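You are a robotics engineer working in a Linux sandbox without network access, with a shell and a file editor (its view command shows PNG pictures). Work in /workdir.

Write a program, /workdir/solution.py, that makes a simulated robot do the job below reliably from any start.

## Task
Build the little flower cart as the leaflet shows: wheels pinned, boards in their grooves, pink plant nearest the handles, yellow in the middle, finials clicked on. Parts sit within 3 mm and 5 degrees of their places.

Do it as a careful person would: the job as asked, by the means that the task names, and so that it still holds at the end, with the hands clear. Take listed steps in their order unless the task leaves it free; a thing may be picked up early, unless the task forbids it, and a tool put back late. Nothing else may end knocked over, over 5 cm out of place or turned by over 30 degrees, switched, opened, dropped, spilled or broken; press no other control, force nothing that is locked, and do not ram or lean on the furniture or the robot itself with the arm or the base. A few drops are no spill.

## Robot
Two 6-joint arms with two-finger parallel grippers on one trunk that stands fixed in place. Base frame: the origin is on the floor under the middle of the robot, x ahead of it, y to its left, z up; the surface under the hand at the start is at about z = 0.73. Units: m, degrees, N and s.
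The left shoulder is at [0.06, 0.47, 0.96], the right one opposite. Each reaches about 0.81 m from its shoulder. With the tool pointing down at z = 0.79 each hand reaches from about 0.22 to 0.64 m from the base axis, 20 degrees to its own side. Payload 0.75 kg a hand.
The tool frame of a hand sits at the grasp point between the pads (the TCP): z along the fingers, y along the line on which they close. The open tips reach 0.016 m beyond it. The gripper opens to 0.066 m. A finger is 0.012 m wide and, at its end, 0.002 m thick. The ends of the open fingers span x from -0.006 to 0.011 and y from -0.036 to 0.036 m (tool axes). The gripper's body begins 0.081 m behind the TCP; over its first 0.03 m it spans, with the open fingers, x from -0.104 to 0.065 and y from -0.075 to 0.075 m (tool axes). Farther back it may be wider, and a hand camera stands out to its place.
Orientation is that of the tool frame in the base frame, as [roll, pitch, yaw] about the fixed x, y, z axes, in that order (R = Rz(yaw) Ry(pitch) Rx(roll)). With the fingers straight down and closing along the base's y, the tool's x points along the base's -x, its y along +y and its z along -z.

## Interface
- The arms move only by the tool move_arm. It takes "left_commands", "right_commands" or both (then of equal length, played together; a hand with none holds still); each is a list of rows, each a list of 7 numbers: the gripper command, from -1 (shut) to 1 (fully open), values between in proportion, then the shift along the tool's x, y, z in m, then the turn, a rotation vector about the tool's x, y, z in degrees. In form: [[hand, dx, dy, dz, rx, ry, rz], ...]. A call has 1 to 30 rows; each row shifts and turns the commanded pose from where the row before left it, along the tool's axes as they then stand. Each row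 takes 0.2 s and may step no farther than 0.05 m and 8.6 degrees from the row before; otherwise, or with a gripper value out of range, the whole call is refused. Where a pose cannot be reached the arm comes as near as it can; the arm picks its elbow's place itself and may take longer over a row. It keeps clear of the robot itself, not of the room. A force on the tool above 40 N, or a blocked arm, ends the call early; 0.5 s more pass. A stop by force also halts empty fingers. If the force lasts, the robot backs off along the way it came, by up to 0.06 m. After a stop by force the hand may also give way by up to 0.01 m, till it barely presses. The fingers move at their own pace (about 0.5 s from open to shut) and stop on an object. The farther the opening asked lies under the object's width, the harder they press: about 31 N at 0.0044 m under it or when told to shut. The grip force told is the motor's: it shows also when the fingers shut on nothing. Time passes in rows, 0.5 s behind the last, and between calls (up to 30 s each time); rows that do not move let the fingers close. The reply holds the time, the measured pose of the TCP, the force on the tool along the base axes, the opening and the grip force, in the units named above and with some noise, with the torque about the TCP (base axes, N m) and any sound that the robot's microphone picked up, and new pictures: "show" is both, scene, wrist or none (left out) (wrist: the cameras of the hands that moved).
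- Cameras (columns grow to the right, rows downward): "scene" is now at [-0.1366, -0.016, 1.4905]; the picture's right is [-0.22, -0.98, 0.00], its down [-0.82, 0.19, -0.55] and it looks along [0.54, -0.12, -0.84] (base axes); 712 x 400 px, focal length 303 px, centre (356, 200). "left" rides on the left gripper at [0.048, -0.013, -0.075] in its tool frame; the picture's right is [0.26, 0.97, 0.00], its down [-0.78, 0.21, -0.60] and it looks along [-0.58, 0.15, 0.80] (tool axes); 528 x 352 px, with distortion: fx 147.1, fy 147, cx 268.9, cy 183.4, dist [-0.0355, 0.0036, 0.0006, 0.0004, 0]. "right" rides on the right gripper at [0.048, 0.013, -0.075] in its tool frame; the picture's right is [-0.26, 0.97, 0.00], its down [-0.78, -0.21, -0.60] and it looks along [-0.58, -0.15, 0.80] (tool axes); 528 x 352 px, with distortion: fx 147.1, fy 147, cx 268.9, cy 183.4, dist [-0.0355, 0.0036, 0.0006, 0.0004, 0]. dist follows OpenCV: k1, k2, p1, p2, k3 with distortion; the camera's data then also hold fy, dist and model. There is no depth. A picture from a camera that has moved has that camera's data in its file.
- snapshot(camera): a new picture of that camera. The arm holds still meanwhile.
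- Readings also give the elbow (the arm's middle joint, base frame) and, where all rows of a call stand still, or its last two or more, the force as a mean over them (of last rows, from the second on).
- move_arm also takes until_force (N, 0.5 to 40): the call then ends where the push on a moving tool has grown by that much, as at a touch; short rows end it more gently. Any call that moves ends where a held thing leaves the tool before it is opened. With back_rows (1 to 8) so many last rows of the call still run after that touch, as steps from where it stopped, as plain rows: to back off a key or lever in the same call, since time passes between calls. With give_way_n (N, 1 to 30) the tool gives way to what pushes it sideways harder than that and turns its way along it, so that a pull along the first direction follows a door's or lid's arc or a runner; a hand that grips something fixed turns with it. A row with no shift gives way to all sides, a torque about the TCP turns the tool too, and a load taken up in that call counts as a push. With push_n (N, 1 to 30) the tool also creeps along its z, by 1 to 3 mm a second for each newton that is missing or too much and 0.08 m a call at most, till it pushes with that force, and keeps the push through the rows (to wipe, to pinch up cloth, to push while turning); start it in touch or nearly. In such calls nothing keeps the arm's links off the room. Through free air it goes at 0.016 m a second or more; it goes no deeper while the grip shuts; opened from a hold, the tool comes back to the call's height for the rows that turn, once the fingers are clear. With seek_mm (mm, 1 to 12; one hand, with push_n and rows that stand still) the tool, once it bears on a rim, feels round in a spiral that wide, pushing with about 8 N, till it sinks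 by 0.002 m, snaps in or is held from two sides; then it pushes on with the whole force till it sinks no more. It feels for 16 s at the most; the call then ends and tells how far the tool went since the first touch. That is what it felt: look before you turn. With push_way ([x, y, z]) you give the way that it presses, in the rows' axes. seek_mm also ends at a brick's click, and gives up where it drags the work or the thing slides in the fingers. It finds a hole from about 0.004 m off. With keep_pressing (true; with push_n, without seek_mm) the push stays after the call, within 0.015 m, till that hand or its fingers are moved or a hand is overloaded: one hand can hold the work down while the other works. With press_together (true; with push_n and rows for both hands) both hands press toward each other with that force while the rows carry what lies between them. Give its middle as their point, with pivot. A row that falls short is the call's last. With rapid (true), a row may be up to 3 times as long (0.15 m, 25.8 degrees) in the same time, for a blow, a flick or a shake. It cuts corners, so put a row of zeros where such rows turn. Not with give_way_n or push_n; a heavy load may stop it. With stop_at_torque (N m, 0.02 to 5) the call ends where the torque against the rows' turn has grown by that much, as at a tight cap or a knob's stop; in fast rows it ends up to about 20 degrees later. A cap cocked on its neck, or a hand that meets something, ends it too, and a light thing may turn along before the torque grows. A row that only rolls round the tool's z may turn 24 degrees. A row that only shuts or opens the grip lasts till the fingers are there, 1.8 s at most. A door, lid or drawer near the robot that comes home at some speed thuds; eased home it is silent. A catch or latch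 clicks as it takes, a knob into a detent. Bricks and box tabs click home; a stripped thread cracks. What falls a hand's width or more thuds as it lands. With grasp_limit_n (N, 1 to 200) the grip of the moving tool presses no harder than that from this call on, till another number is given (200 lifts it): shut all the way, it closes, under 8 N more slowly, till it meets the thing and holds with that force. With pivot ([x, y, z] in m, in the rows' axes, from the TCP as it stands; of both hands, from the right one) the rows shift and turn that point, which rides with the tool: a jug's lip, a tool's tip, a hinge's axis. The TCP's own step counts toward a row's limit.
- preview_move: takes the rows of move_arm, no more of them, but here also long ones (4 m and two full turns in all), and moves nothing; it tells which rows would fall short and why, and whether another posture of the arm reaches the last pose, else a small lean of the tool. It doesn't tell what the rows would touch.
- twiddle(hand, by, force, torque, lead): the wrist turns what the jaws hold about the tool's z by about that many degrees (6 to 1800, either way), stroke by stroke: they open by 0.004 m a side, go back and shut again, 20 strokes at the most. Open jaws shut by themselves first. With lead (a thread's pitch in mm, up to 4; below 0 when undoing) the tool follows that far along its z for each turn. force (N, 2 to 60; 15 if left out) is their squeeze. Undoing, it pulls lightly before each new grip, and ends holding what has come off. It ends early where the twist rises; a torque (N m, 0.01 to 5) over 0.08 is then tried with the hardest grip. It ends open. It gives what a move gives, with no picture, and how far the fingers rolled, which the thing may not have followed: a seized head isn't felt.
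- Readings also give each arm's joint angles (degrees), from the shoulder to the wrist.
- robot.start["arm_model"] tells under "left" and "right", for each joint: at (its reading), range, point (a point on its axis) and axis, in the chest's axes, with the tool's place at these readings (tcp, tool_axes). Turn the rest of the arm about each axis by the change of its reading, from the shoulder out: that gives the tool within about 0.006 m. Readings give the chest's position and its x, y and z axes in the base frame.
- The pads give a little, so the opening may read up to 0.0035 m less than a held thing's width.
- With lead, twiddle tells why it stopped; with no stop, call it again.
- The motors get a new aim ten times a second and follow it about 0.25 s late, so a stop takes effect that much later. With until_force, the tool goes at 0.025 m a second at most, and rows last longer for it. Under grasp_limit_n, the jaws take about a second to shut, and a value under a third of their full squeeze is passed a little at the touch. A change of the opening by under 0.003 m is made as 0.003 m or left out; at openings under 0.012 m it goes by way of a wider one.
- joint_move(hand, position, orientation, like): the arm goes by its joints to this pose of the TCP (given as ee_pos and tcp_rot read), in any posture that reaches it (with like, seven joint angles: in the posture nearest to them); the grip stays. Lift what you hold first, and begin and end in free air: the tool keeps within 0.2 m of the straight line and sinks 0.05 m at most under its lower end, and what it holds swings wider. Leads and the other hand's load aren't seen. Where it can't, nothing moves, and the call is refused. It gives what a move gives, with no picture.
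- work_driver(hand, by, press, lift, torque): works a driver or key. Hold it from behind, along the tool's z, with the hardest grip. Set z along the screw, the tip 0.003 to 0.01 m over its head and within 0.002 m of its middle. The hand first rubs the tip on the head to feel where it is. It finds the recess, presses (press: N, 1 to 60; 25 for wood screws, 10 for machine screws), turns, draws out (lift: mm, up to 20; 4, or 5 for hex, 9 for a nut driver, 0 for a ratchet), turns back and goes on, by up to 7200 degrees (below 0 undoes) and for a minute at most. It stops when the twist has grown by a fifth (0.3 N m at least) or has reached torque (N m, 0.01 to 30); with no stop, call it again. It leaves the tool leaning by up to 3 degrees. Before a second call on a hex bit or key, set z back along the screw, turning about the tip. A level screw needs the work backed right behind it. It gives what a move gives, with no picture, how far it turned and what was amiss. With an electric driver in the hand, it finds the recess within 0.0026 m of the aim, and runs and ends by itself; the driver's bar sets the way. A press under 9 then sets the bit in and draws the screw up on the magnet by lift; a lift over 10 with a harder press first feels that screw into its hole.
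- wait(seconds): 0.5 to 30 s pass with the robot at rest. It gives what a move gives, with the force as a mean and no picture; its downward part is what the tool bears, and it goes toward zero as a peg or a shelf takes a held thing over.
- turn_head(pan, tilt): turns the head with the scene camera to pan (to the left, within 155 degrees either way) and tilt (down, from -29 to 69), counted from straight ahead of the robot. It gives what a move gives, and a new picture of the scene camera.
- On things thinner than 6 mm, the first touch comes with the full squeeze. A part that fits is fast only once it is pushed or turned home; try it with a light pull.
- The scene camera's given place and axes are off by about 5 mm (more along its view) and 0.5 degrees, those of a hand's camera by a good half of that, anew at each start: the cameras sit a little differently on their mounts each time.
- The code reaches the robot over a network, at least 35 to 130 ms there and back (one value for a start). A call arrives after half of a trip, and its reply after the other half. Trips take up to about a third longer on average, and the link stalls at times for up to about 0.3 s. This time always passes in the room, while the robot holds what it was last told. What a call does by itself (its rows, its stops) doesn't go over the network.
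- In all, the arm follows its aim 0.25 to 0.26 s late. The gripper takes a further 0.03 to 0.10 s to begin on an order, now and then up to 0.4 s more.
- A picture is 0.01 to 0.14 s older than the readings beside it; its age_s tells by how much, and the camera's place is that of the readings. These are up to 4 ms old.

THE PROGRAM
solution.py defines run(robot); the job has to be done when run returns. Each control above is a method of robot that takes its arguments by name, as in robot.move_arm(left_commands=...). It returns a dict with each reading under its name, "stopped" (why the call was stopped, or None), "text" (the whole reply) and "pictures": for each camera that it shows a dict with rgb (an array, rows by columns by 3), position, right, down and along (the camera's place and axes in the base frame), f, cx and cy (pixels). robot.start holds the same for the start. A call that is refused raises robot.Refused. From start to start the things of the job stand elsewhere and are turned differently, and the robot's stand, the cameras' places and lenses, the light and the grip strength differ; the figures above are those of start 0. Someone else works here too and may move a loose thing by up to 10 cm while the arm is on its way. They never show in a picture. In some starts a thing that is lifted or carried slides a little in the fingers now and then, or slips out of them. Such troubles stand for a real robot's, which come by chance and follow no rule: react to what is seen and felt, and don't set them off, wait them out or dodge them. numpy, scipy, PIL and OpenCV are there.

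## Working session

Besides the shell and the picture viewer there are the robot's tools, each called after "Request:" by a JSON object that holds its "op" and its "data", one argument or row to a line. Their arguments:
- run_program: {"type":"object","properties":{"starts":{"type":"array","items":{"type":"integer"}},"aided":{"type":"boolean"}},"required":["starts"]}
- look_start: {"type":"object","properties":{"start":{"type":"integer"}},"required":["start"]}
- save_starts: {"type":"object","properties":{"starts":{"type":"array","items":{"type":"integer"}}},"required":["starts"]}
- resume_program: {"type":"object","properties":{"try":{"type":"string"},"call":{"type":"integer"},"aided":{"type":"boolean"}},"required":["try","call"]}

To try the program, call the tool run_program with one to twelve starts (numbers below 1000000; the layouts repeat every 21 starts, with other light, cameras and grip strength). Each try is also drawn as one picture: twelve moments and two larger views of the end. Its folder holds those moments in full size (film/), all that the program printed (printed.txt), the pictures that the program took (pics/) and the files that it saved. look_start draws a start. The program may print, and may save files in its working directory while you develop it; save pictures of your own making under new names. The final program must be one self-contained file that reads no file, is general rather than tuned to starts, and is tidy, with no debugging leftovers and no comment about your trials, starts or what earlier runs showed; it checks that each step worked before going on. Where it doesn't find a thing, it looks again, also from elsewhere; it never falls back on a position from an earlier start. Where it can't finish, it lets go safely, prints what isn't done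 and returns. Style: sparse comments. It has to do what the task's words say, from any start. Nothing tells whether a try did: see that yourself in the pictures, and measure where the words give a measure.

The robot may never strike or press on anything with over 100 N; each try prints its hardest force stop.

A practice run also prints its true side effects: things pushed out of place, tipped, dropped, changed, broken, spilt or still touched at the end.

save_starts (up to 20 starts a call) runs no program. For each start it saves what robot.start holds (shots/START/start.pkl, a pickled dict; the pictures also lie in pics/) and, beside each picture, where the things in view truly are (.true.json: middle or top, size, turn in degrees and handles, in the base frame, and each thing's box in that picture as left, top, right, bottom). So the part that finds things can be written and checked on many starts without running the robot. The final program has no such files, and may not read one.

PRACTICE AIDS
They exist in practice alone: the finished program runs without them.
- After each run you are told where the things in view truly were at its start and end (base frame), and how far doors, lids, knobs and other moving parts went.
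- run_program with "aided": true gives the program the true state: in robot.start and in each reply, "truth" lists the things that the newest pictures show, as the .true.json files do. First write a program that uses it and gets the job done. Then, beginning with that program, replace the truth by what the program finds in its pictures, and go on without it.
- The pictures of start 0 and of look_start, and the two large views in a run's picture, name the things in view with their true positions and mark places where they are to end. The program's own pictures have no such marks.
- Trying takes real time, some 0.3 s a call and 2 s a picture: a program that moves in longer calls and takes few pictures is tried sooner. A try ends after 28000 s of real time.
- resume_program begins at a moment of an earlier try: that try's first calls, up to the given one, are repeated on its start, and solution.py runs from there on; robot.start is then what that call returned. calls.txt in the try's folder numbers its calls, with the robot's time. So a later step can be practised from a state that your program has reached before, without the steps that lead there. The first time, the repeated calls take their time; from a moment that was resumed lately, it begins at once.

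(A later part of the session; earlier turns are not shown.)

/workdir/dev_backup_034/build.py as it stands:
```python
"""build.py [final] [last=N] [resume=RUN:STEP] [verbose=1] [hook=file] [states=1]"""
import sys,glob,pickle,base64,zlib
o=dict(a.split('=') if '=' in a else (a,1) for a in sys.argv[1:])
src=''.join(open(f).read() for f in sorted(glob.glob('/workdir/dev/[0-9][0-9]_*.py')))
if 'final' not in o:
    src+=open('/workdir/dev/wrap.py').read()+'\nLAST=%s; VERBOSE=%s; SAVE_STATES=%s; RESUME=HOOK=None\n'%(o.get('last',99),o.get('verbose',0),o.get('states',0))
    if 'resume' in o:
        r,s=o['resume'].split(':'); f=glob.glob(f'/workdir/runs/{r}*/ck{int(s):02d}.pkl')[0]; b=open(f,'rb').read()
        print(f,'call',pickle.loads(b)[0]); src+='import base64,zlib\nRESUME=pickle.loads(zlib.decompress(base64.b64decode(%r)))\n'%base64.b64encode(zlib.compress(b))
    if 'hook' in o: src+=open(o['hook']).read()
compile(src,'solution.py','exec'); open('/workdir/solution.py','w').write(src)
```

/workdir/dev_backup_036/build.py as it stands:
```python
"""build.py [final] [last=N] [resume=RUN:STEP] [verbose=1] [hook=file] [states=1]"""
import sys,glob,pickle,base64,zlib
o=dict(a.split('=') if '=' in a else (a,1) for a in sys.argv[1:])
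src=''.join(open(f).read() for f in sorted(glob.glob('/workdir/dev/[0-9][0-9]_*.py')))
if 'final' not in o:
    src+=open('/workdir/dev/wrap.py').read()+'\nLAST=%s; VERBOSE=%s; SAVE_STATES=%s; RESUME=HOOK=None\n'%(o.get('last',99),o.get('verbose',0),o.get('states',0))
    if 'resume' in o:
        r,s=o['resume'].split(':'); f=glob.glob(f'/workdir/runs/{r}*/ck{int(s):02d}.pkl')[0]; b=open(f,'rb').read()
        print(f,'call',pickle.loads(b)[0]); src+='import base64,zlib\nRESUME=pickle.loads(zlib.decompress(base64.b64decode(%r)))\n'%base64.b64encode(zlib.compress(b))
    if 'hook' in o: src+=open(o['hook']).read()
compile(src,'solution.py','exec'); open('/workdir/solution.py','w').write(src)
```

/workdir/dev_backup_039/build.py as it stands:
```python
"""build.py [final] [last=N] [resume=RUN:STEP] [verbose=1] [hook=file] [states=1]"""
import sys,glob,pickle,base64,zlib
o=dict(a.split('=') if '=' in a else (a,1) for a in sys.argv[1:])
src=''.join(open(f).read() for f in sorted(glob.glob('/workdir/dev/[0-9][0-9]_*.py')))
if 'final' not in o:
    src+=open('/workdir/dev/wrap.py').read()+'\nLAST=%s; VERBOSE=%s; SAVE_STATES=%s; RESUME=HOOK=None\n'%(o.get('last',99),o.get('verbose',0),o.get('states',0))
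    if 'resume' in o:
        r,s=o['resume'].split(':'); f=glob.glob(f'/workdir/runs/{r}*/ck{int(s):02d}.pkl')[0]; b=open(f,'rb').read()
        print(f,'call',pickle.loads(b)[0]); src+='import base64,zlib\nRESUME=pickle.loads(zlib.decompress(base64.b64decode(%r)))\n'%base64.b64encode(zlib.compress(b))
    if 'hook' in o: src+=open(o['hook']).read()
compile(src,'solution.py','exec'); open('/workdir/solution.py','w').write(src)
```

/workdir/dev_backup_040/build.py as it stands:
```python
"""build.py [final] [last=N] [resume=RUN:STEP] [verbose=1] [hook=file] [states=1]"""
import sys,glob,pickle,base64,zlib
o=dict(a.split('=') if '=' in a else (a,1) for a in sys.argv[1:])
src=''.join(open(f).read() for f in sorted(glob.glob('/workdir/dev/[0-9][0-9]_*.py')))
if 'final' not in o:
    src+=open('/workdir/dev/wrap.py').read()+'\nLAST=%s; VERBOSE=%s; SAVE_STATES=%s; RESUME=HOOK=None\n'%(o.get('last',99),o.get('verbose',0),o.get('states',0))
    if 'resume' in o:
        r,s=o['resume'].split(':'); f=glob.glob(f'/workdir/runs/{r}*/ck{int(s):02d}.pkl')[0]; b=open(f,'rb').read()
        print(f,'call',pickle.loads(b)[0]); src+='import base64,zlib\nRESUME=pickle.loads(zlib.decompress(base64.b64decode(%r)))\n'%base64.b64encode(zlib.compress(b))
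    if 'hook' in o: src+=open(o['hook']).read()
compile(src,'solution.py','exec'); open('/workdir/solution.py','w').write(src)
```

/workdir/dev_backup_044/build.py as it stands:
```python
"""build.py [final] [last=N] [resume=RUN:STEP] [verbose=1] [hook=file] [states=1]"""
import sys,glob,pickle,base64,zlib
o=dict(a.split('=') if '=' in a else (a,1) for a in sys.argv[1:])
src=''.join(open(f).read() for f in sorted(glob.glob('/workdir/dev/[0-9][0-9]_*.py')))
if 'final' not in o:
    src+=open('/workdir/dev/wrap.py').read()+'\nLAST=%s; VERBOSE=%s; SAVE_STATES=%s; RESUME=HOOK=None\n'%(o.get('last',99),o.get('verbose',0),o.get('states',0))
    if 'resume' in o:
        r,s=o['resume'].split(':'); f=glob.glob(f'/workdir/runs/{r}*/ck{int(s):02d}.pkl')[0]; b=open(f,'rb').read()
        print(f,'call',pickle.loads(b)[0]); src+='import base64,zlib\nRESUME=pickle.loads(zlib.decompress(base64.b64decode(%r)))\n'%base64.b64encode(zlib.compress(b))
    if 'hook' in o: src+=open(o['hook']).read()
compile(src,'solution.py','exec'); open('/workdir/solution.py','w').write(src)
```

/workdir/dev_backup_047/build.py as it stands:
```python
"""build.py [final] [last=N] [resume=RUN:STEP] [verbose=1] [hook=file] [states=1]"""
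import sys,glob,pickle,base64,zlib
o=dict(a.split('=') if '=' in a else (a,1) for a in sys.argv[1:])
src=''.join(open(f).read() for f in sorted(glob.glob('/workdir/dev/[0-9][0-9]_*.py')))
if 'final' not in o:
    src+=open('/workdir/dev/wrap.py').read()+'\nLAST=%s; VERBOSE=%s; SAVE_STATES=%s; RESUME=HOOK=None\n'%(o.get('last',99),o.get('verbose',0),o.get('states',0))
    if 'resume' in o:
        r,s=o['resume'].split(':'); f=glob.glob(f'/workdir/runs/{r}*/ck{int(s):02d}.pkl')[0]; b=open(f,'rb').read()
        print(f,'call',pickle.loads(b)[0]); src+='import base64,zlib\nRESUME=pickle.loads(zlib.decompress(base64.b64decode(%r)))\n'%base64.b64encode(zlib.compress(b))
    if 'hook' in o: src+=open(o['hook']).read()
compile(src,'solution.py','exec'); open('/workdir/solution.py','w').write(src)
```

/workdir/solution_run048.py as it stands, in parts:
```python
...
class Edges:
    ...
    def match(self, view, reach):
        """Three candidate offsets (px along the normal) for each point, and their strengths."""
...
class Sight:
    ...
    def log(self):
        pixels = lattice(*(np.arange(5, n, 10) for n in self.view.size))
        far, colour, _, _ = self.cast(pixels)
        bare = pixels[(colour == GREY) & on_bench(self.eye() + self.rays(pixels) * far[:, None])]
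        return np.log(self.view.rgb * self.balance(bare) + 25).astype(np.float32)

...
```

View /workdir/pics/a.png

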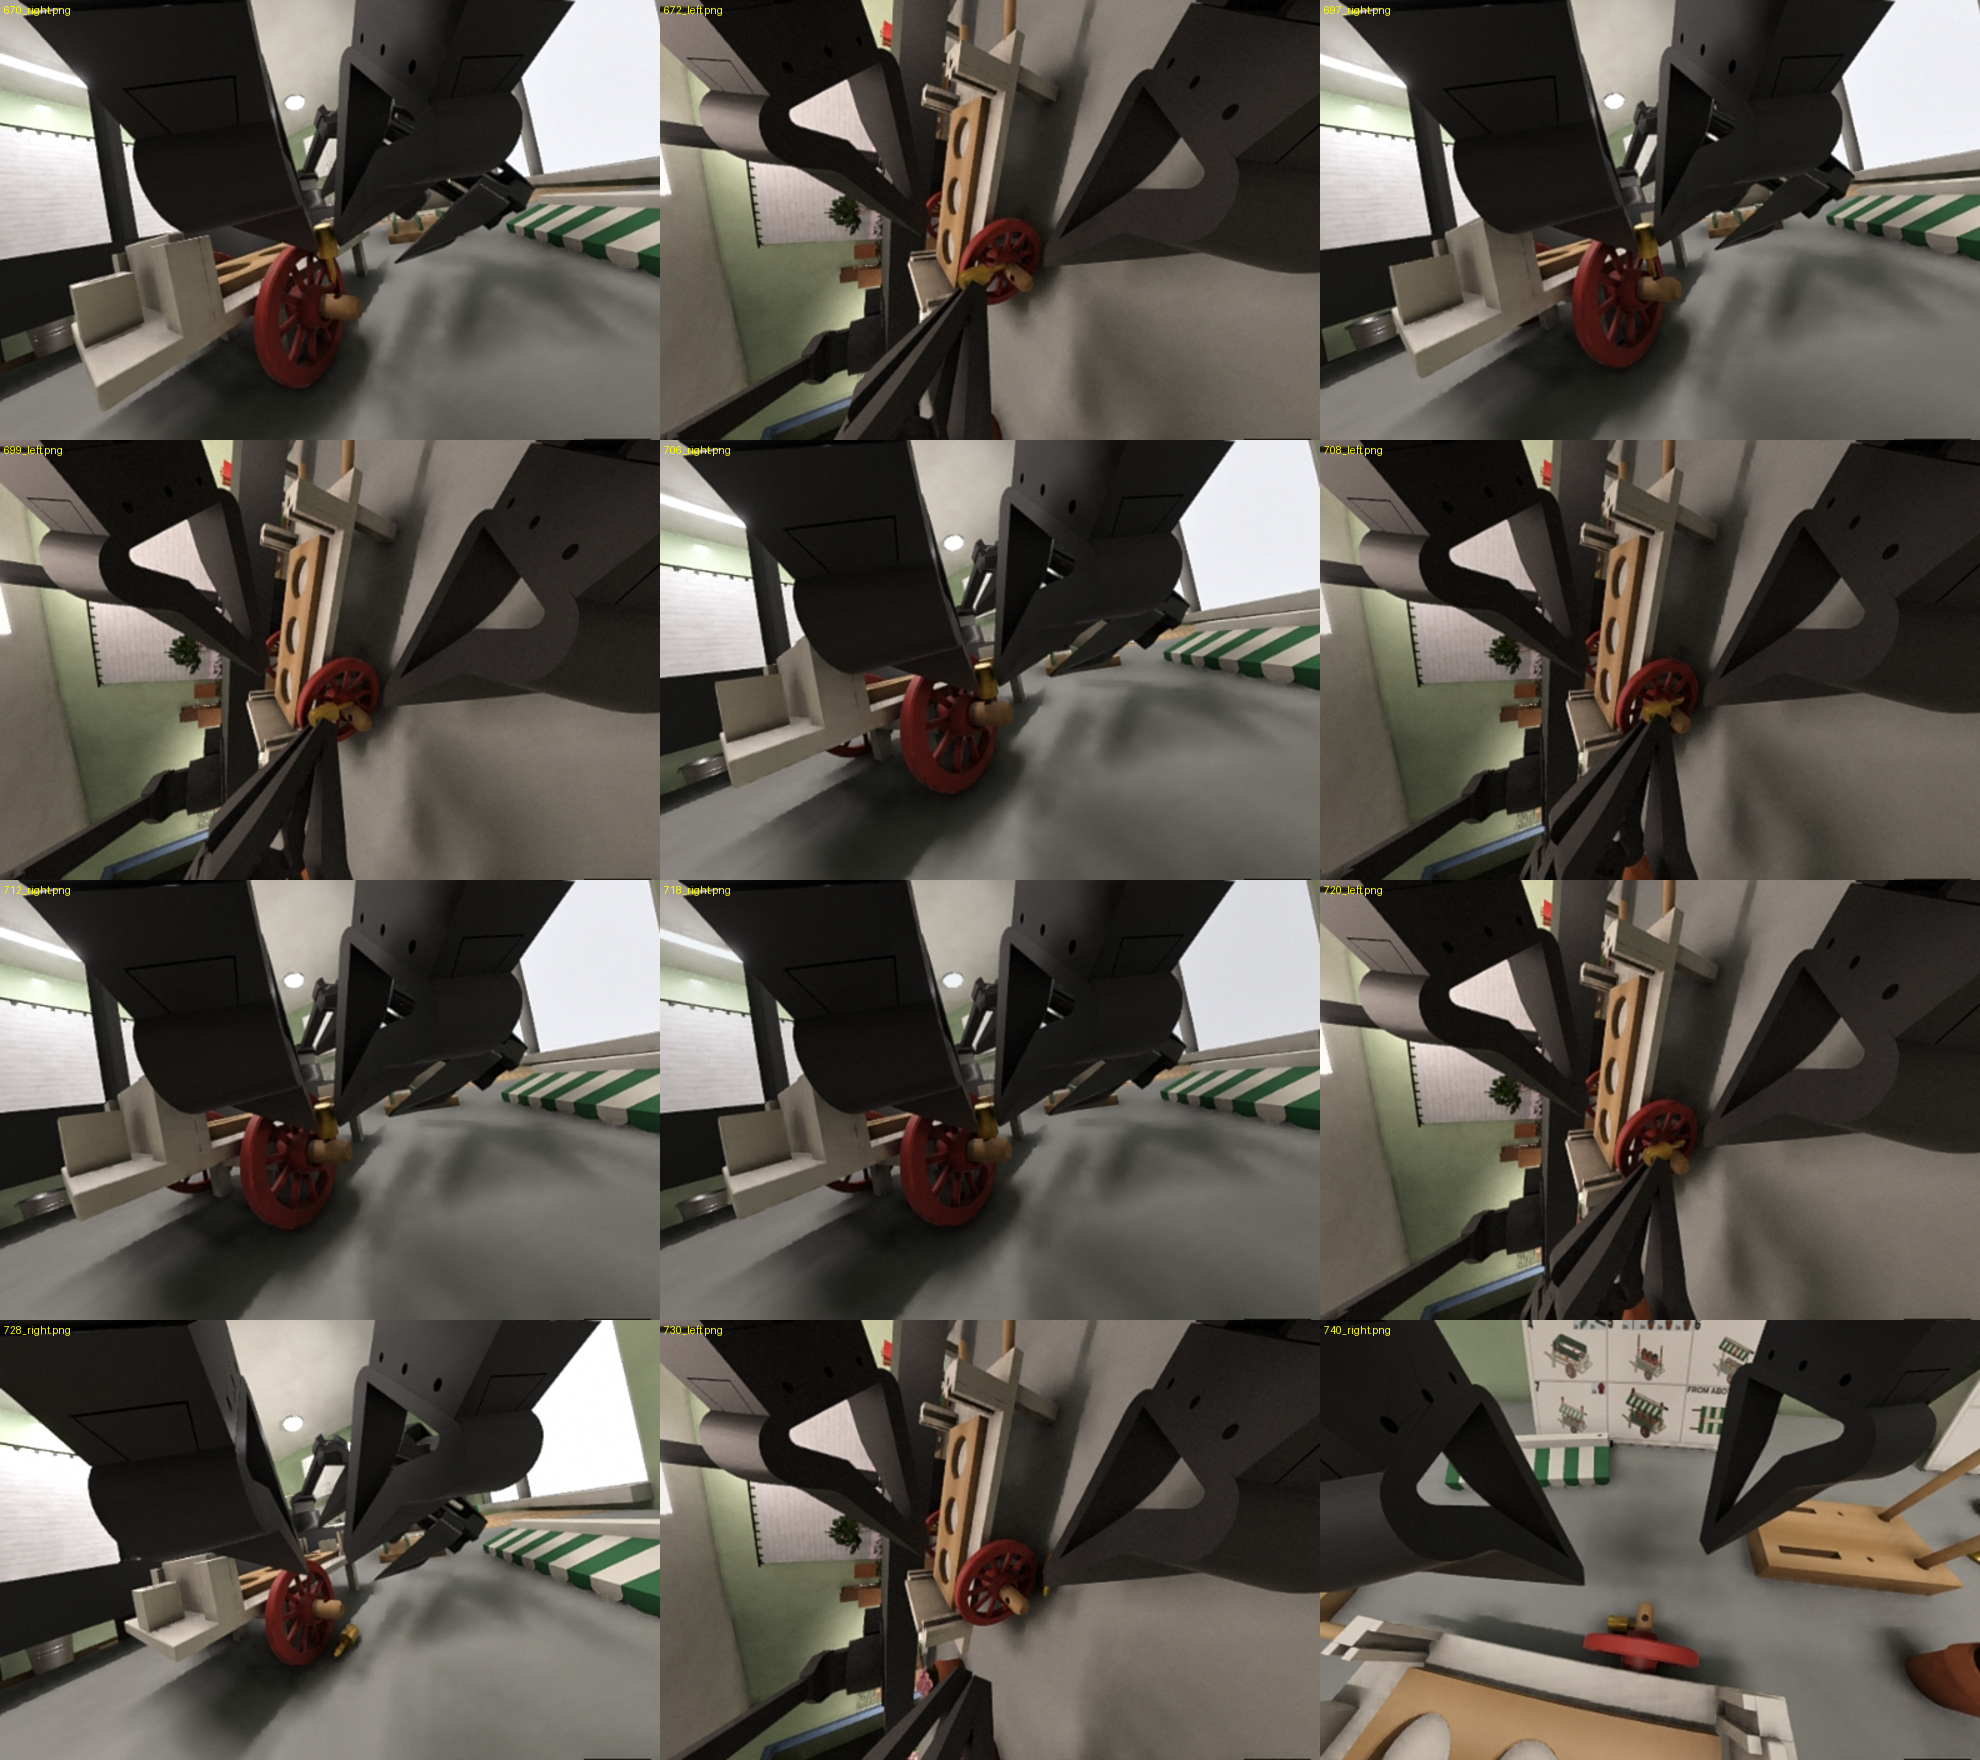

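```bash
cd /workdir && sed -n 70,112p dev/wrap.py | cut -c1-260; grep -l "linch pin has not stayed" runs/*/log.txt runs/*/printed.txt; grep -h "RELEASED linch" runs/0[34]*/log.txt | cut -c1-110 | tail -60
```

```text
    if len(FITS) > 1:
        took = f.good.any() and f.match > FITS[0].match + 0.05 + 2 / FITS[0].seen and f.score > 1.15 * FITS[0].score + 2
        s.lines.append('{%s %.2f>%.2f}' % ('BOLD' if took else 'no', FITS[0].match, f.match)); f = f if took else FITS[0]
    if things[0].name == 'finger': s.lines.append('f%.2f' % f.match)
    else:
        for k, t in enumerate(things):
            s.lines.append('%s%s %.2f/%.0f~%.1f' % ('' if f.good[k] else '!', t.name.replace(' rack', 'R').split()[0][:6], f.matches[k], f.edges.seen[k], 1000 * np.linalg.norm(f.y[6 * k + 6:6 * k + 9] - (carried(f.cam, f.bodies[f.wanted[k]][1]) @ f.y[:6])[:3])
        s.lines.append(';')
    if f.seen > 2:
        uv = f.pixels(f.y)[0]
        for k in range(len(things)):
            m = f.edges.owner == k; s.Es.append((uv[m], f.edges.normal[m], np.where(f.like > 0.04, f.miss, 9)[m] if f.good[k] else None))
traced(Eyes, 'sight', new_sight); traced(Sight, 'fit', on_fit)
traced(Sight, 'presence', lambda r, s, t: s.lines.append('(%s %.2f)' % (t.name.split()[0][:6], r)) if hasattr(s, 'lines') else 0)
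before(Job, 'recover', lambda s: (flush(), note('RECOVER', LASTT[0])))
LASTT = ['']
def _t(s, m): Exception.__init__(s, m); LASTT[0] = m
Trouble.__init__ = _t
before(Eyes, 'choose', lambda *a: FITS.clear())
traced(Eyes, 'choose', lambda r, s, p, sight, rivals: sight.lines.append('<%s %s>' % (p.name.split()[0][:6], np.round([f.score for f in FITS], 1).tolist())) if len(FITS) > 1 and hasattr(sight, 'lines') else 0)
traced(Eyes, 'find', lambda r, s, part, *a, **k: note('find', part.name, r and show(part.pose())))
before(Job, 'grip', lambda s, m: (flush(), note('TAKE', m.part.name, m.arm.side, 'cost %.1f g%d skew %d' % (m.cost, m.g, m.grasp.skew), show(m.part.pose()), 'tilt %.0f %.0f' % tuple(angle(x.stops(m.g, t)[0][:3, 2], -EZ) for x, t in zip((m.source, m.target), m.
traced(Arm, 'jaws', lambda r, a, gap, **k: note('gap %.1f' % (a.gap * 1000)) if gap == 0 else 0)
traced(Arm, 'glide', lambda r, a, T, *x, **k: note('glide', a.side[0], 'miss', mm(a.miss(T, PAD)), 'F', np.round(a.reply[a.side + '_ft_force']).astype(int).tolist()) if VERBOSE else 0)
traced(Fitting, 'measure', lambda r, s, t=False: (flush(), note('touch' if t else 'measure', mm(s.shifts - s.out * s.slot.depth), 'doubt %.2f' % (s.doubt() * 1000) if not t else '')))
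traced(Fitting, 'release', lambda r, s: (flush(), note('RELEASED', s.slot.name, mm(s.shifts), show(s.part.T))))
traced(Fitting, 'watch', lambda r, s: note('watch', len(s.cameras), '%.0f' % (1000 * np.linalg.norm(s.cameras[-1].camera.pose()[:3, 3] - s.part.middle()))))
traced(Arm, 'press', lambda r, a, q, n: note('press', a.side[0], n, mm(a.miss(a.tool(q), PAD)), a.reply[a.side + '_ft_force'], mm(a.gap)))
before(Part, 'level', lambda s: note('tipped', show(s.T)) if angle(s.T[:3, 2], EZ) > 0.7 else 0)
class Pack(pickle.Pickler):
    def persistent_id(s, o): return NAMES.get(id(o))
class Unpack(pickle.Unpickler):
    def persistent_load(s, k): return SHARED[k] if k != 'robot' else SPY
SHARED = {k: v for k, v in list(globals().items()) if isinstance(v, (Shape, type)) and getattr(v, '__module__', __name__) == Shape.__module__}
SHARED.update({'F%d' % i: v for i, v in enumerate(FINGERS)}); SHARED.update({'P' + k: v for k, v in PLANTS.items()}); SHARED.update({'K' + k: v for k, v in KINDS.items()})
SHARED.update({'G%s%d' % (k, i): g for k, v in KINDS.items() for i, g in enumerate(v.grasps)})
NAMES = {id(v): k for k, v in SHARED.items()}
def pack(job):
    import io
    def enc(o):
        if id(o) in NAMES: return ('@', NAMES[id(o)])
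        if o is SPY: return ('@', 'robot')
        if isinstance(o, View): return ('@', 'view', o.f, o.c, o.dist, o.size)
runs/048_start124/printed.txt
runs/048_start125/printed.txt
#514 820s RELEASED linch pin [[-0.6,-0.6,0.7]] [40.1 -80.6 44.9 | -0.2 -0.4 -90.0]
#646 1063s RELEASED linch pin [[-0.6,0.5,0.4]] [40.0 80.8 44.9 | 0.3 -0.4 40.0]
#463 733s RELEASED linch pin [[-0.4,0.,1.3]] [39.9 80.9 45.1 | 0.0 0.0 -140.0]
#545 827s RELEASED linch pin [[-0.1,-0.2,0.5]] [40.1 -80.7 44.9 | -0.2 -0.2 -90.0]
#675 1022s RELEASED linch pin [[0.2,-0.1,1.2]] [40.1 80.9 45.2 | 0.0 -0.2 -140.0]
#450 740s RELEASED linch pin [[-0.2,0.5,-0.]] [39.9 80.9 45.1 | 0.1 0.1 -140.0]
#533 836s RELEASED linch pin [[-0.6,-0.3,0.6]] [39.9 -80.6 45.1 | -0.3 0.4 90.0]
#717 1145s RELEASED linch pin [[0.1,-0.,-0.2]] [40.0 80.7 45.0 | -0.1 0.0 -140.0]
#567 822s RELEASED linch pin [[-0.8,-0.1,0.8]] [39.9 -80.7 45.0 | 0.2 0.1 -110.0]
#680 1000s RELEASED linch pin [[-0.9,0.3,0.2]] [39.9 80.9 45.1 | 0.2 0.1 -140.0]
#449 598s RELEASED linch pin [[0.4,-0.5,0.5]] [40.2 -80.7 45.1 | 0.3 0.1 100.0]
#543 703s RELEASED linch pin [[0.6,-0.4,-0.]] [40.0 80.8 45.0 | 0.0 0.0 -120.0]
#428 581s RELEASED linch pin [[0.4,0.2,-0.1]] [40.2 -80.6 45.1 | 0.4 0.2 90.0]
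#518 694s RELEASED linch pin [[-0.5,0.5,0.]] [39.9 80.8 44.9 | -0.2 0.1 -130.0]
#392 538s RELEASED linch pin [[-0.7,0.4,0.2]] [39.9 -80.5 45.1 | 0.0 0.3 100.0]
#507 709s RELEASED linch pin [[-0.1,-0.1,0.4]] [40.1 80.9 45.0 | -0.2 -0.0 -150.0]
#351 484s RELEASED linch pin [[-0.6,0.2,0.4]] [40.0 -80.8 45.0 | 0.0 0.0 90.0]
#429 588s RELEASED linch pin [[0.3,-0.1,0.5]] [40.1 80.9 45.1 | 0.1 -0.0 -140.0]
#469 626s RELEASED linch pin [[-0.3,-0.,-0.1]] [39.9 -80.6 45.1 | -0.3 0.3 90.0]
#582 790s RELEASED linch pin [[0.1,0.3,0.2]] [39.9 80.8 45.0 | 0.1 0.2 -140.0]
#492 773s RELEASED linch pin [[-0.3,0.7,0.4]] [40.0 80.9 45.0 | 0.2 0.0 -140.0]
#577 872s RELEASED linch pin [[0.3,-0.1,0.7]] [40.1 -80.6 44.9 | -0.3 -0.4 -90.0]
#750 1126s RELEASED linch pin [[0.7,-0.8,1.5]] [40.1 80.9 45.0 | -0.0 -0.1 -140.0]
#381 514s RELEASED linch pin [[-0.3,-0.2,-0.]] [40.0 -80.6 45.2 | -0.0 0.4 100.0]
#475 623s RELEASED linch pin [[0.7,0.5,-0.7]] [39.9 80.7 44.9 | 0.2 0.4 -130.0]
#348 442s RELEASED linch pin [[-0.5,-0.4,0.2]] [40.0 -80.7 45.1 | -0.0 0.1 90.0]
#426 540s RELEASED linch pin [[-0.3,0.7,1.]] [40.0 80.8 45.0 | 0.2 -0.0 -140.0]
#389 484s RELEASED linch pin [[-0.1,0.4,0.4]] [39.9 -80.6 44.9 | -0.2 0.1 90.0]
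#475 581s RELEASED linch pin [[-0.6,0.5,0.2]] [39.8 80.9 45.0 | 0.2 -0.1 -120.0]
#599 898s RELEASED linch pin [[-0.6,0.3,0.3]] [39.8 80.8 44.9 | 0.1 0.2 -140.0]
#670 980s RELEASED linch pin [[0.6,-0.6,0.2]] [40.1 -80.6 45.0 | -0.1 -0.4 -90.0]
#900 1326s RELEASED linch pin [[-0.1,-0.2,0.4]] [39.8 80.7 45.0 | 0.2 0.3 -130.0]
#321 436s RELEASED linch pin [[0.7,-0.1,0.4]] [40.2 -80.5 45.0 | 0.4 0.3 100.0]
#402 535s RELEASED linch pin [[-0.,0.1,-0.3]] [39.9 80.8 45.1 | 0.2 0.1 -140.0]
#360 487s RELEASED linch pin [[-0.2,0.1,0.5]] [40.0 -80.5 45.1 | -0.1 0.4 100.0]
#458 601s RELEASED linch pin [[-0.,-0.4,0.2]] [40.0 80.6 45.0 | -0.3 0.2 -130.0]
#412 583s RELEASED linch pin [[-0.7,0.1,0.8]] [40.1 -80.6 45.1 | 0.2 0.2 90.0]
#490 682s RELEASED linch pin [[0.3,-0.6,-0.1]] [39.9 80.6 45.0 | -0.1 0.2 -120.0]
#424 612s RELEASED linch pin [[0.5,-0.1,0.4]] [40.2 -80.6 45.1 | 0.1 0.1 90.0]
#523 736s RELEASED linch pin [[0.2,1.,0.1]] [39.8 80.8 44.9 | 0.1 0.3 -130.0]
#447 736s RELEASED linch pin [[-0.3,0.3,0.4]] [39.8 80.7 45.0 | 0.1 0.2 -140.0]
#536 842s RELEASED linch pin [[-0.7,-0.8,0.7]] [40.1 -80.7 44.9 | -0.3 -0.2 -90.0]
#692 1114s RELEASED linch pin [[-0.4,0.5,0.2]] [39.8 80.8 45.0 | 0.2 0.3 -140.0]
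#421 592s RELEASED linch pin [[-0.1,-0.5,-0.3]] [40.0 -80.7 45.1 | -0.1 0.1 90.0]
#506 704s RELEASED linch pin [[0.5,0.2,0.8]] [40.0 80.6 44.9 | -0.3 0.4 -130.0]
#420 591s RELEASED linch pin [[-0.,-0.4,0.2]] [40.0 -80.6 45.1 | -0.1 0.4 90.0]
#541 759s RELEASED linch pin [[0.5,-0.5,0.1]] [40.1 80.7 45.1 | -0.3 0.1 -150.0]
#346 480s RELEASED linch pin [[0.3,0.3,0.]] [40.1 -80.5 45.1 | 0.2 0.2 90.0]
#432 595s RELEASED linch pin [[-0.8,0.5,1.7]] [39.8 80.7 45.1 | 0.2 0.3 -140.0]
#429 603s RELEASED linch pin [[-0.1,0.2,0.]] [40.0 -80.7 44.9 | 0.1 0.1 -100.0]
#600 818s RELEASED linch pin [[-0.3,0.2,1.4]] [39.9 80.9 45.0 | 0.0 0.1 -140.0]
#479 697s RELEASED linch pin [[0.3,-0.4,0.2]] [40.1 80.7 45.0 | 0.2 0.0 -140.0]
#574 806s RELEASED linch pin [[0.3,-0.2,0.4]] [40.2 -80.6 44.8 | -0.6 -0.6 -90.0]
#783 1178s RELEASED linch pin [[-0.3,0.1,0.2]] [39.9 80.9 44.9 | -0.0 0.1 -140.0]
#502 689s RELEASED linch pin [[-0.,-0.5,-0.]] [40.0 -80.5 45.1 | -0.1 0.3 100.0]
#624 863s RELEASED linch pin [[-0.6,-0.3,1.1]] [39.9 80.8 45.0 | -0.0 0.2 -140.0]
#368 531s RELEASED linch pin [[0.5,-0.6,0.5]] [40.0 -80.6 45.1 | -0.1 0.3 90.0]
#488 704s RELEASED linch pin [[-0.3,-0.6,-0.2]] [40.2 80.6 45.0 | -0.1 0.0 -140.0]
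#376 554s RELEASED linch pin [[0.6,-0.8,0.4]] [40.0 -80.6 45.1 | -0.1 0.3 90.0]
#462 662s RELEASED linch pin [[-0.1,-1.2,0.1]] [39.9 80.6 45.0 | -0.0 0.2 -120.0]
```

```bash
cd /workdir && cat > dev/touches.py <<'E'
import glob,re,sys,numpy as np,collections
rows=collections.defaultdict(list)
for f in sorted(glob.glob('/workdir/runs/0[2-5]*/log.txt')):
    if int(f.split('/')[3][:3])<int(sys.argv[1]): continue
    cur=None; seq=[]
    for l in open(f):
        m=re.match(r'#(\d+) \S+ (\S+) ?(.*)',l)
        if not m: continue
        n,k,r=m.groups()
        if k=='TAKE': cur=re.match(r'(.*) (left|right) cost',r)[1]; seq=[]
        elif k=='touch': seq.append((int(n),np.array(eval(r.split(']]')[0]+']]'))))
        elif k in('RELEASED','RECOVER') and seq: rows[cur].append((f.split('/')[3],k,seq)); seq=[]
for name,L in rows.items():
    ax=1 if name=='wheel' else 2
    lat=lambda v: np.linalg.norm(np.delete(v,ax,1),axis=1).max()
    fin=[lat(s[-1][1]) for _,k,s in L if k=='RELEASED']
    print(name,len(L),'final lateral pct',np.percentile(fin,[50,90,99,100]).round(1),'touches',np.percentile([len(s) for *_,s in L],[50,90,100]))
    if name=='linch pin':
        for r,k,s in L:
            if max(lat(v) for _,v in s)>1.9 or len(s)>4: print('  ',r,k,s[0][0],' '.join(str(v[0].tolist()).replace(' ','') for _,v in s[:12]))
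E
python dev/touches.py 29
```

```text
wheel 205 final lateral pct [0.4 0.8 1.1 1.4] touches [3. 4. 9.]
linch pin 208 final lateral pct [0.6 1.  1.3 1.7] touches [2. 2. 7.]
   030_start13 RELEASED 609 [0.3,0.5,-5.8] [-0.0,0.7,-16.7] [-0.4,0.5,-17.0] [-0.1,0.3,-16.9] [-0.8,0.5,-17.6]
   032_start9 RELEASED 436 [-0.6,0.7,-1.5] [-1.2,0.7,-1.4] [-0.1,-0.4,-1.1] [-0.4,1.1,-1.5] [-0.9,0.3,-1.5] [1.0,0.6,-4.3] [0.9,1.4,-18.1]
   035_start30 RELEASED 548 [-0.3,0.8,-1.6] [-1.0,0.8,-1.0] [-0.5,0.2,-1.6] [-0.1,1.5,-1.6] [-2.1,0.0,-0.9] [0.1,-1.6,-4.7] [-0.3,-1.1,-18.1]
   039_start53 RELEASED 430 [-1.6,2.5,-1.7] [-1.0,0.2,-4.3] [-0.6,-0.0,-18.7]
   047_start118 RELEASED 541 [-1.4,1.5,-0.9] [-0.8,0.4,-4.0] [-0.3,0.2,-17.6]
tail board 100 final lateral pct [0.5 0.9 1.2 1.2] touches [ 4.   6.9 24. ]
side board 184 final lateral pct [0.5 1.  1.3 1.5] touches [ 4.  5. 37.]
pink plant 86 final lateral pct [0.7 1.2 1.7 2.4] touches [2. 2. 5.]
yellow plant 83 final lateral pct [0.5 1.1 1.6 1.8] touches [2. 2. 9.]
purple plant 78 final lateral pct [0.8 1.3 1.8 1.8] touches [ 2.  2. 17.]
pole 174 final lateral pct [0.4 0.8 1.  1.1] touches [2. 2. 4.]
canopy 78 final lateral pct [0.7 1.4 1.9 1.9] touches [2. 2. 4.]
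finial 162 final lateral pct [0.4 0.7 1.  1.1] touches [ 2.  6. 24.]Traceback (most recent call last):
  File "/workdir/dev/touches.py", line 17, in <module>
    print(name,len(L),'final lateral pct',np.percentile(fin,[50,90,99,100]).round(1),'touches',np.percentile([len(s) for *_,s in L],[50,90,100]))
                                          ~~~~~~~~~~~~~^^^^^^^^^^^^^^^^^^^^
    return _quantile_unchecked(
        a, q, axis, out, overwrite_input, method, keepdims, weights)
    return _ureduce(a,
                    func=_quantile_ureduce_func,
    ...<5 lines>...
                    overwrite_input=overwrite_input,
                    method=method)
    r = func(a, **kwargs)
    result = _quantile(arr,
                       quantiles=q,
    ...<2 lines>...
                       out=out,
                       weights=wgt)
    slices_having_nans = np.isnan(arr[-1, ...])
                                  ~~~^^^^^^^^^
IndexError: index -1 is out of bounds for axis 0 with size 0
```

```bash
cd /workdir && python dev/build.py last=5
```

```text
(no output)
```

Request:
{"op": "run_program", "data": {
  "starts": [124,125],
  "aided": true
}}

```text
start 124: the program ran to its end; ended at 1110 s after 758 calls; force stops 0; side effects: none; picture: runs/049_start124/film.png
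truly, at the start (base frame, m): cart chassis middle [0.411, 0.082, 0.777], turned 33.0 degrees; side board middle [0.423, 0.367, 0.755], turned -99.0 degrees; side board middle [0.473, 0.359, 0.755], turned -99.0 degrees; tail board middle [0.522, 0.351, 0.755], turned -99.0 degrees; cart wheel middle [0.548, -0.211, 0.782], turned -93.0 degrees; canopy pole middle [0.541, -0.32, 0.813], turned -93.0 degrees; cart wheel middle [0.608, -0.214, 0.782], turned -93.0 degrees; canopy pole middle [0.601, -0.324, 0.813], turned -93.0 degrees; striped canopy middle [0.67, 0.185, 0.754], turned -90.0 degrees; pink potted plant middle [0.341, -0.248, 0.766], turned -172.0 degrees; yellow potted plant middle [0.345, -0.313, 0.766], turned 88.0 degrees; purple potted plant middle [0.378, -0.156, 0.766], turned 85.0 degrees; candelabra foot middle [0.505, -0.715, 0.789], turned -90.0 degrees; drip pan middle [0.45, -0.845, 0.736], turned -90.0 degrees; flower dish middle [0.475, -0.55, 0.738], turned -90.0 degrees; drip pan middle [0.45, -0.927, 0.736], turned -90.0 degrees
truly, at the end (base frame, m): cart chassis middle [0.345, 0.021, 0.777], turned -90.0 degrees; side board middle [0.423, 0.367, 0.755], turned -99.0 degrees; side board middle [0.473, 0.359, 0.755], turned -99.0 degrees; tail board middle [0.522, 0.351, 0.755], turned -99.0 degrees; cart wheel middle [0.407, -0.041, 0.768], turned -90.0 degrees; linch pin middle [0.264, -0.04, 0.774], turned 80.0 degrees; canopy pole middle [0.519, -0.32, 0.813], turned -95.0 degrees; cart wheel middle [0.283, -0.04, 0.769], turned -90.0 degrees; linch pin middle [0.426, -0.04, 0.774], turned -131.0 degrees; canopy pole middle [0.579, -0.325, 0.813], turned -95.0 degrees; striped canopy middle [0.67, 0.185, 0.754], turned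 -90.0 degrees; pink potted plant middle [0.341, -0.248, 0.766], turned -172.0 degrees; yellow potted plant middle [0.345, -0.313, 0.766], turned 88.0 degrees; purple potted plant middle [0.249, -0.281, 0.766], turned 131.0 degrees; wheel rack middle [0.555, -0.258, 0.743], turned -95.0 degrees; leaflet middle [0.423, 0.791, 0.863], turned 180.0 degrees
Trouble with bringing the chassis within reach: left arm: stopped (left hand): the held thing left the tool; the commanded pose is now the measured one
ended at step 6

start 125: the program ran to its end; ended at 1498 s after 864 calls; force stops 1, the hardest at 42 N; side effects: candle sleeve was pushed out of place; picture: runs/049_start125/film.png
truly, at the start (base frame, m): cart chassis middle [0.412, 0.07, 0.777], turned -113.0 degrees; side board middle [0.39, 0.352, 0.755], turned -81.0 degrees; side board middle [0.439, 0.36, 0.755], turned -81.0 degrees; tail board middle [0.489, 0.367, 0.755], turned -81.0 degrees; cart wheel middle [0.555, -0.2, 0.782], turned -90.0 degrees; linch pin middle [0.438, -0.186, 0.736], turned 126.0 degrees; canopy pole middle [0.555, -0.31, 0.813], turned -90.0 degrees; cart wheel middle [0.615, -0.2, 0.782], turned -90.0 degrees; canopy pole middle [0.615, -0.31, 0.813], turned -90.0 degrees; striped canopy middle [0.651, 0.159, 0.754], turned -81.0 degrees; pink potted plant middle [0.375, -0.154, 0.766], turned -75.0 degrees; yellow potted plant middle [0.415, -0.277, 0.766], turned 90.0 degrees; purple potted plant middle [0.386, -0.382, 0.766], turned -15.0 degrees; board rack middle [0.439, 0.36, 0.739], turned -81.0 degrees; wheel rack middle [0.585, -0.245, 0.743], turned -90.0 degrees
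truly, at the end (base frame, m): cart chassis middle [0.348, 0.018, 0.777], turned -91.0 degrees; side board middle [0.39, 0.352, 0.755], turned -81.0 degrees; side board middle [0.439, 0.36, 0.755], turned -81.0 degrees; tail board middle [0.489, 0.367, 0.755], turned -81.0 degrees; cart wheel middle [0.41, -0.043, 0.768], turned -91.0 degrees; linch pin middle [0.267, -0.041, 0.774], turned 74.0 degrees; canopy pole middle [0.535, -0.348, 0.813], turned -90.0 degrees; cart wheel middle [0.286, -0.042, 0.769], turned -91.0 degrees; linch pin middle [0.429, -0.043, 0.774], turned -156.0 degrees; canopy pole middle [0.595, -0.348, 0.813], turned -89.0 degrees; striped canopy middle [0.651, 0.159, 0.754], turned -81.0 degrees; pink potted plant middle [0.315, -0.262, 0.766], turned -50.0 degrees; yellow potted plant middle [0.415, -0.277, 0.766], turned 90.0 degrees; purple potted plant middle [0.386, -0.382, 0.766], turned -15.0 degrees; wheel rack middle [0.565, -0.283, 0.743], turned -90.0 degrees; leaflet middle [0.422, 0.791, 0.863], turned -180.0 degrees
Trouble with fitting a linch pin: the linch pin is not where it was
Trouble with fitting a linch pin: right arm: stopped (right hand): the force on the tool passed its limit at 42 N (the readings are from after the stop); the commanded pose is now the measured one
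Trouble with fitting a linch pin: missed the linch pin
ended at step 6
```

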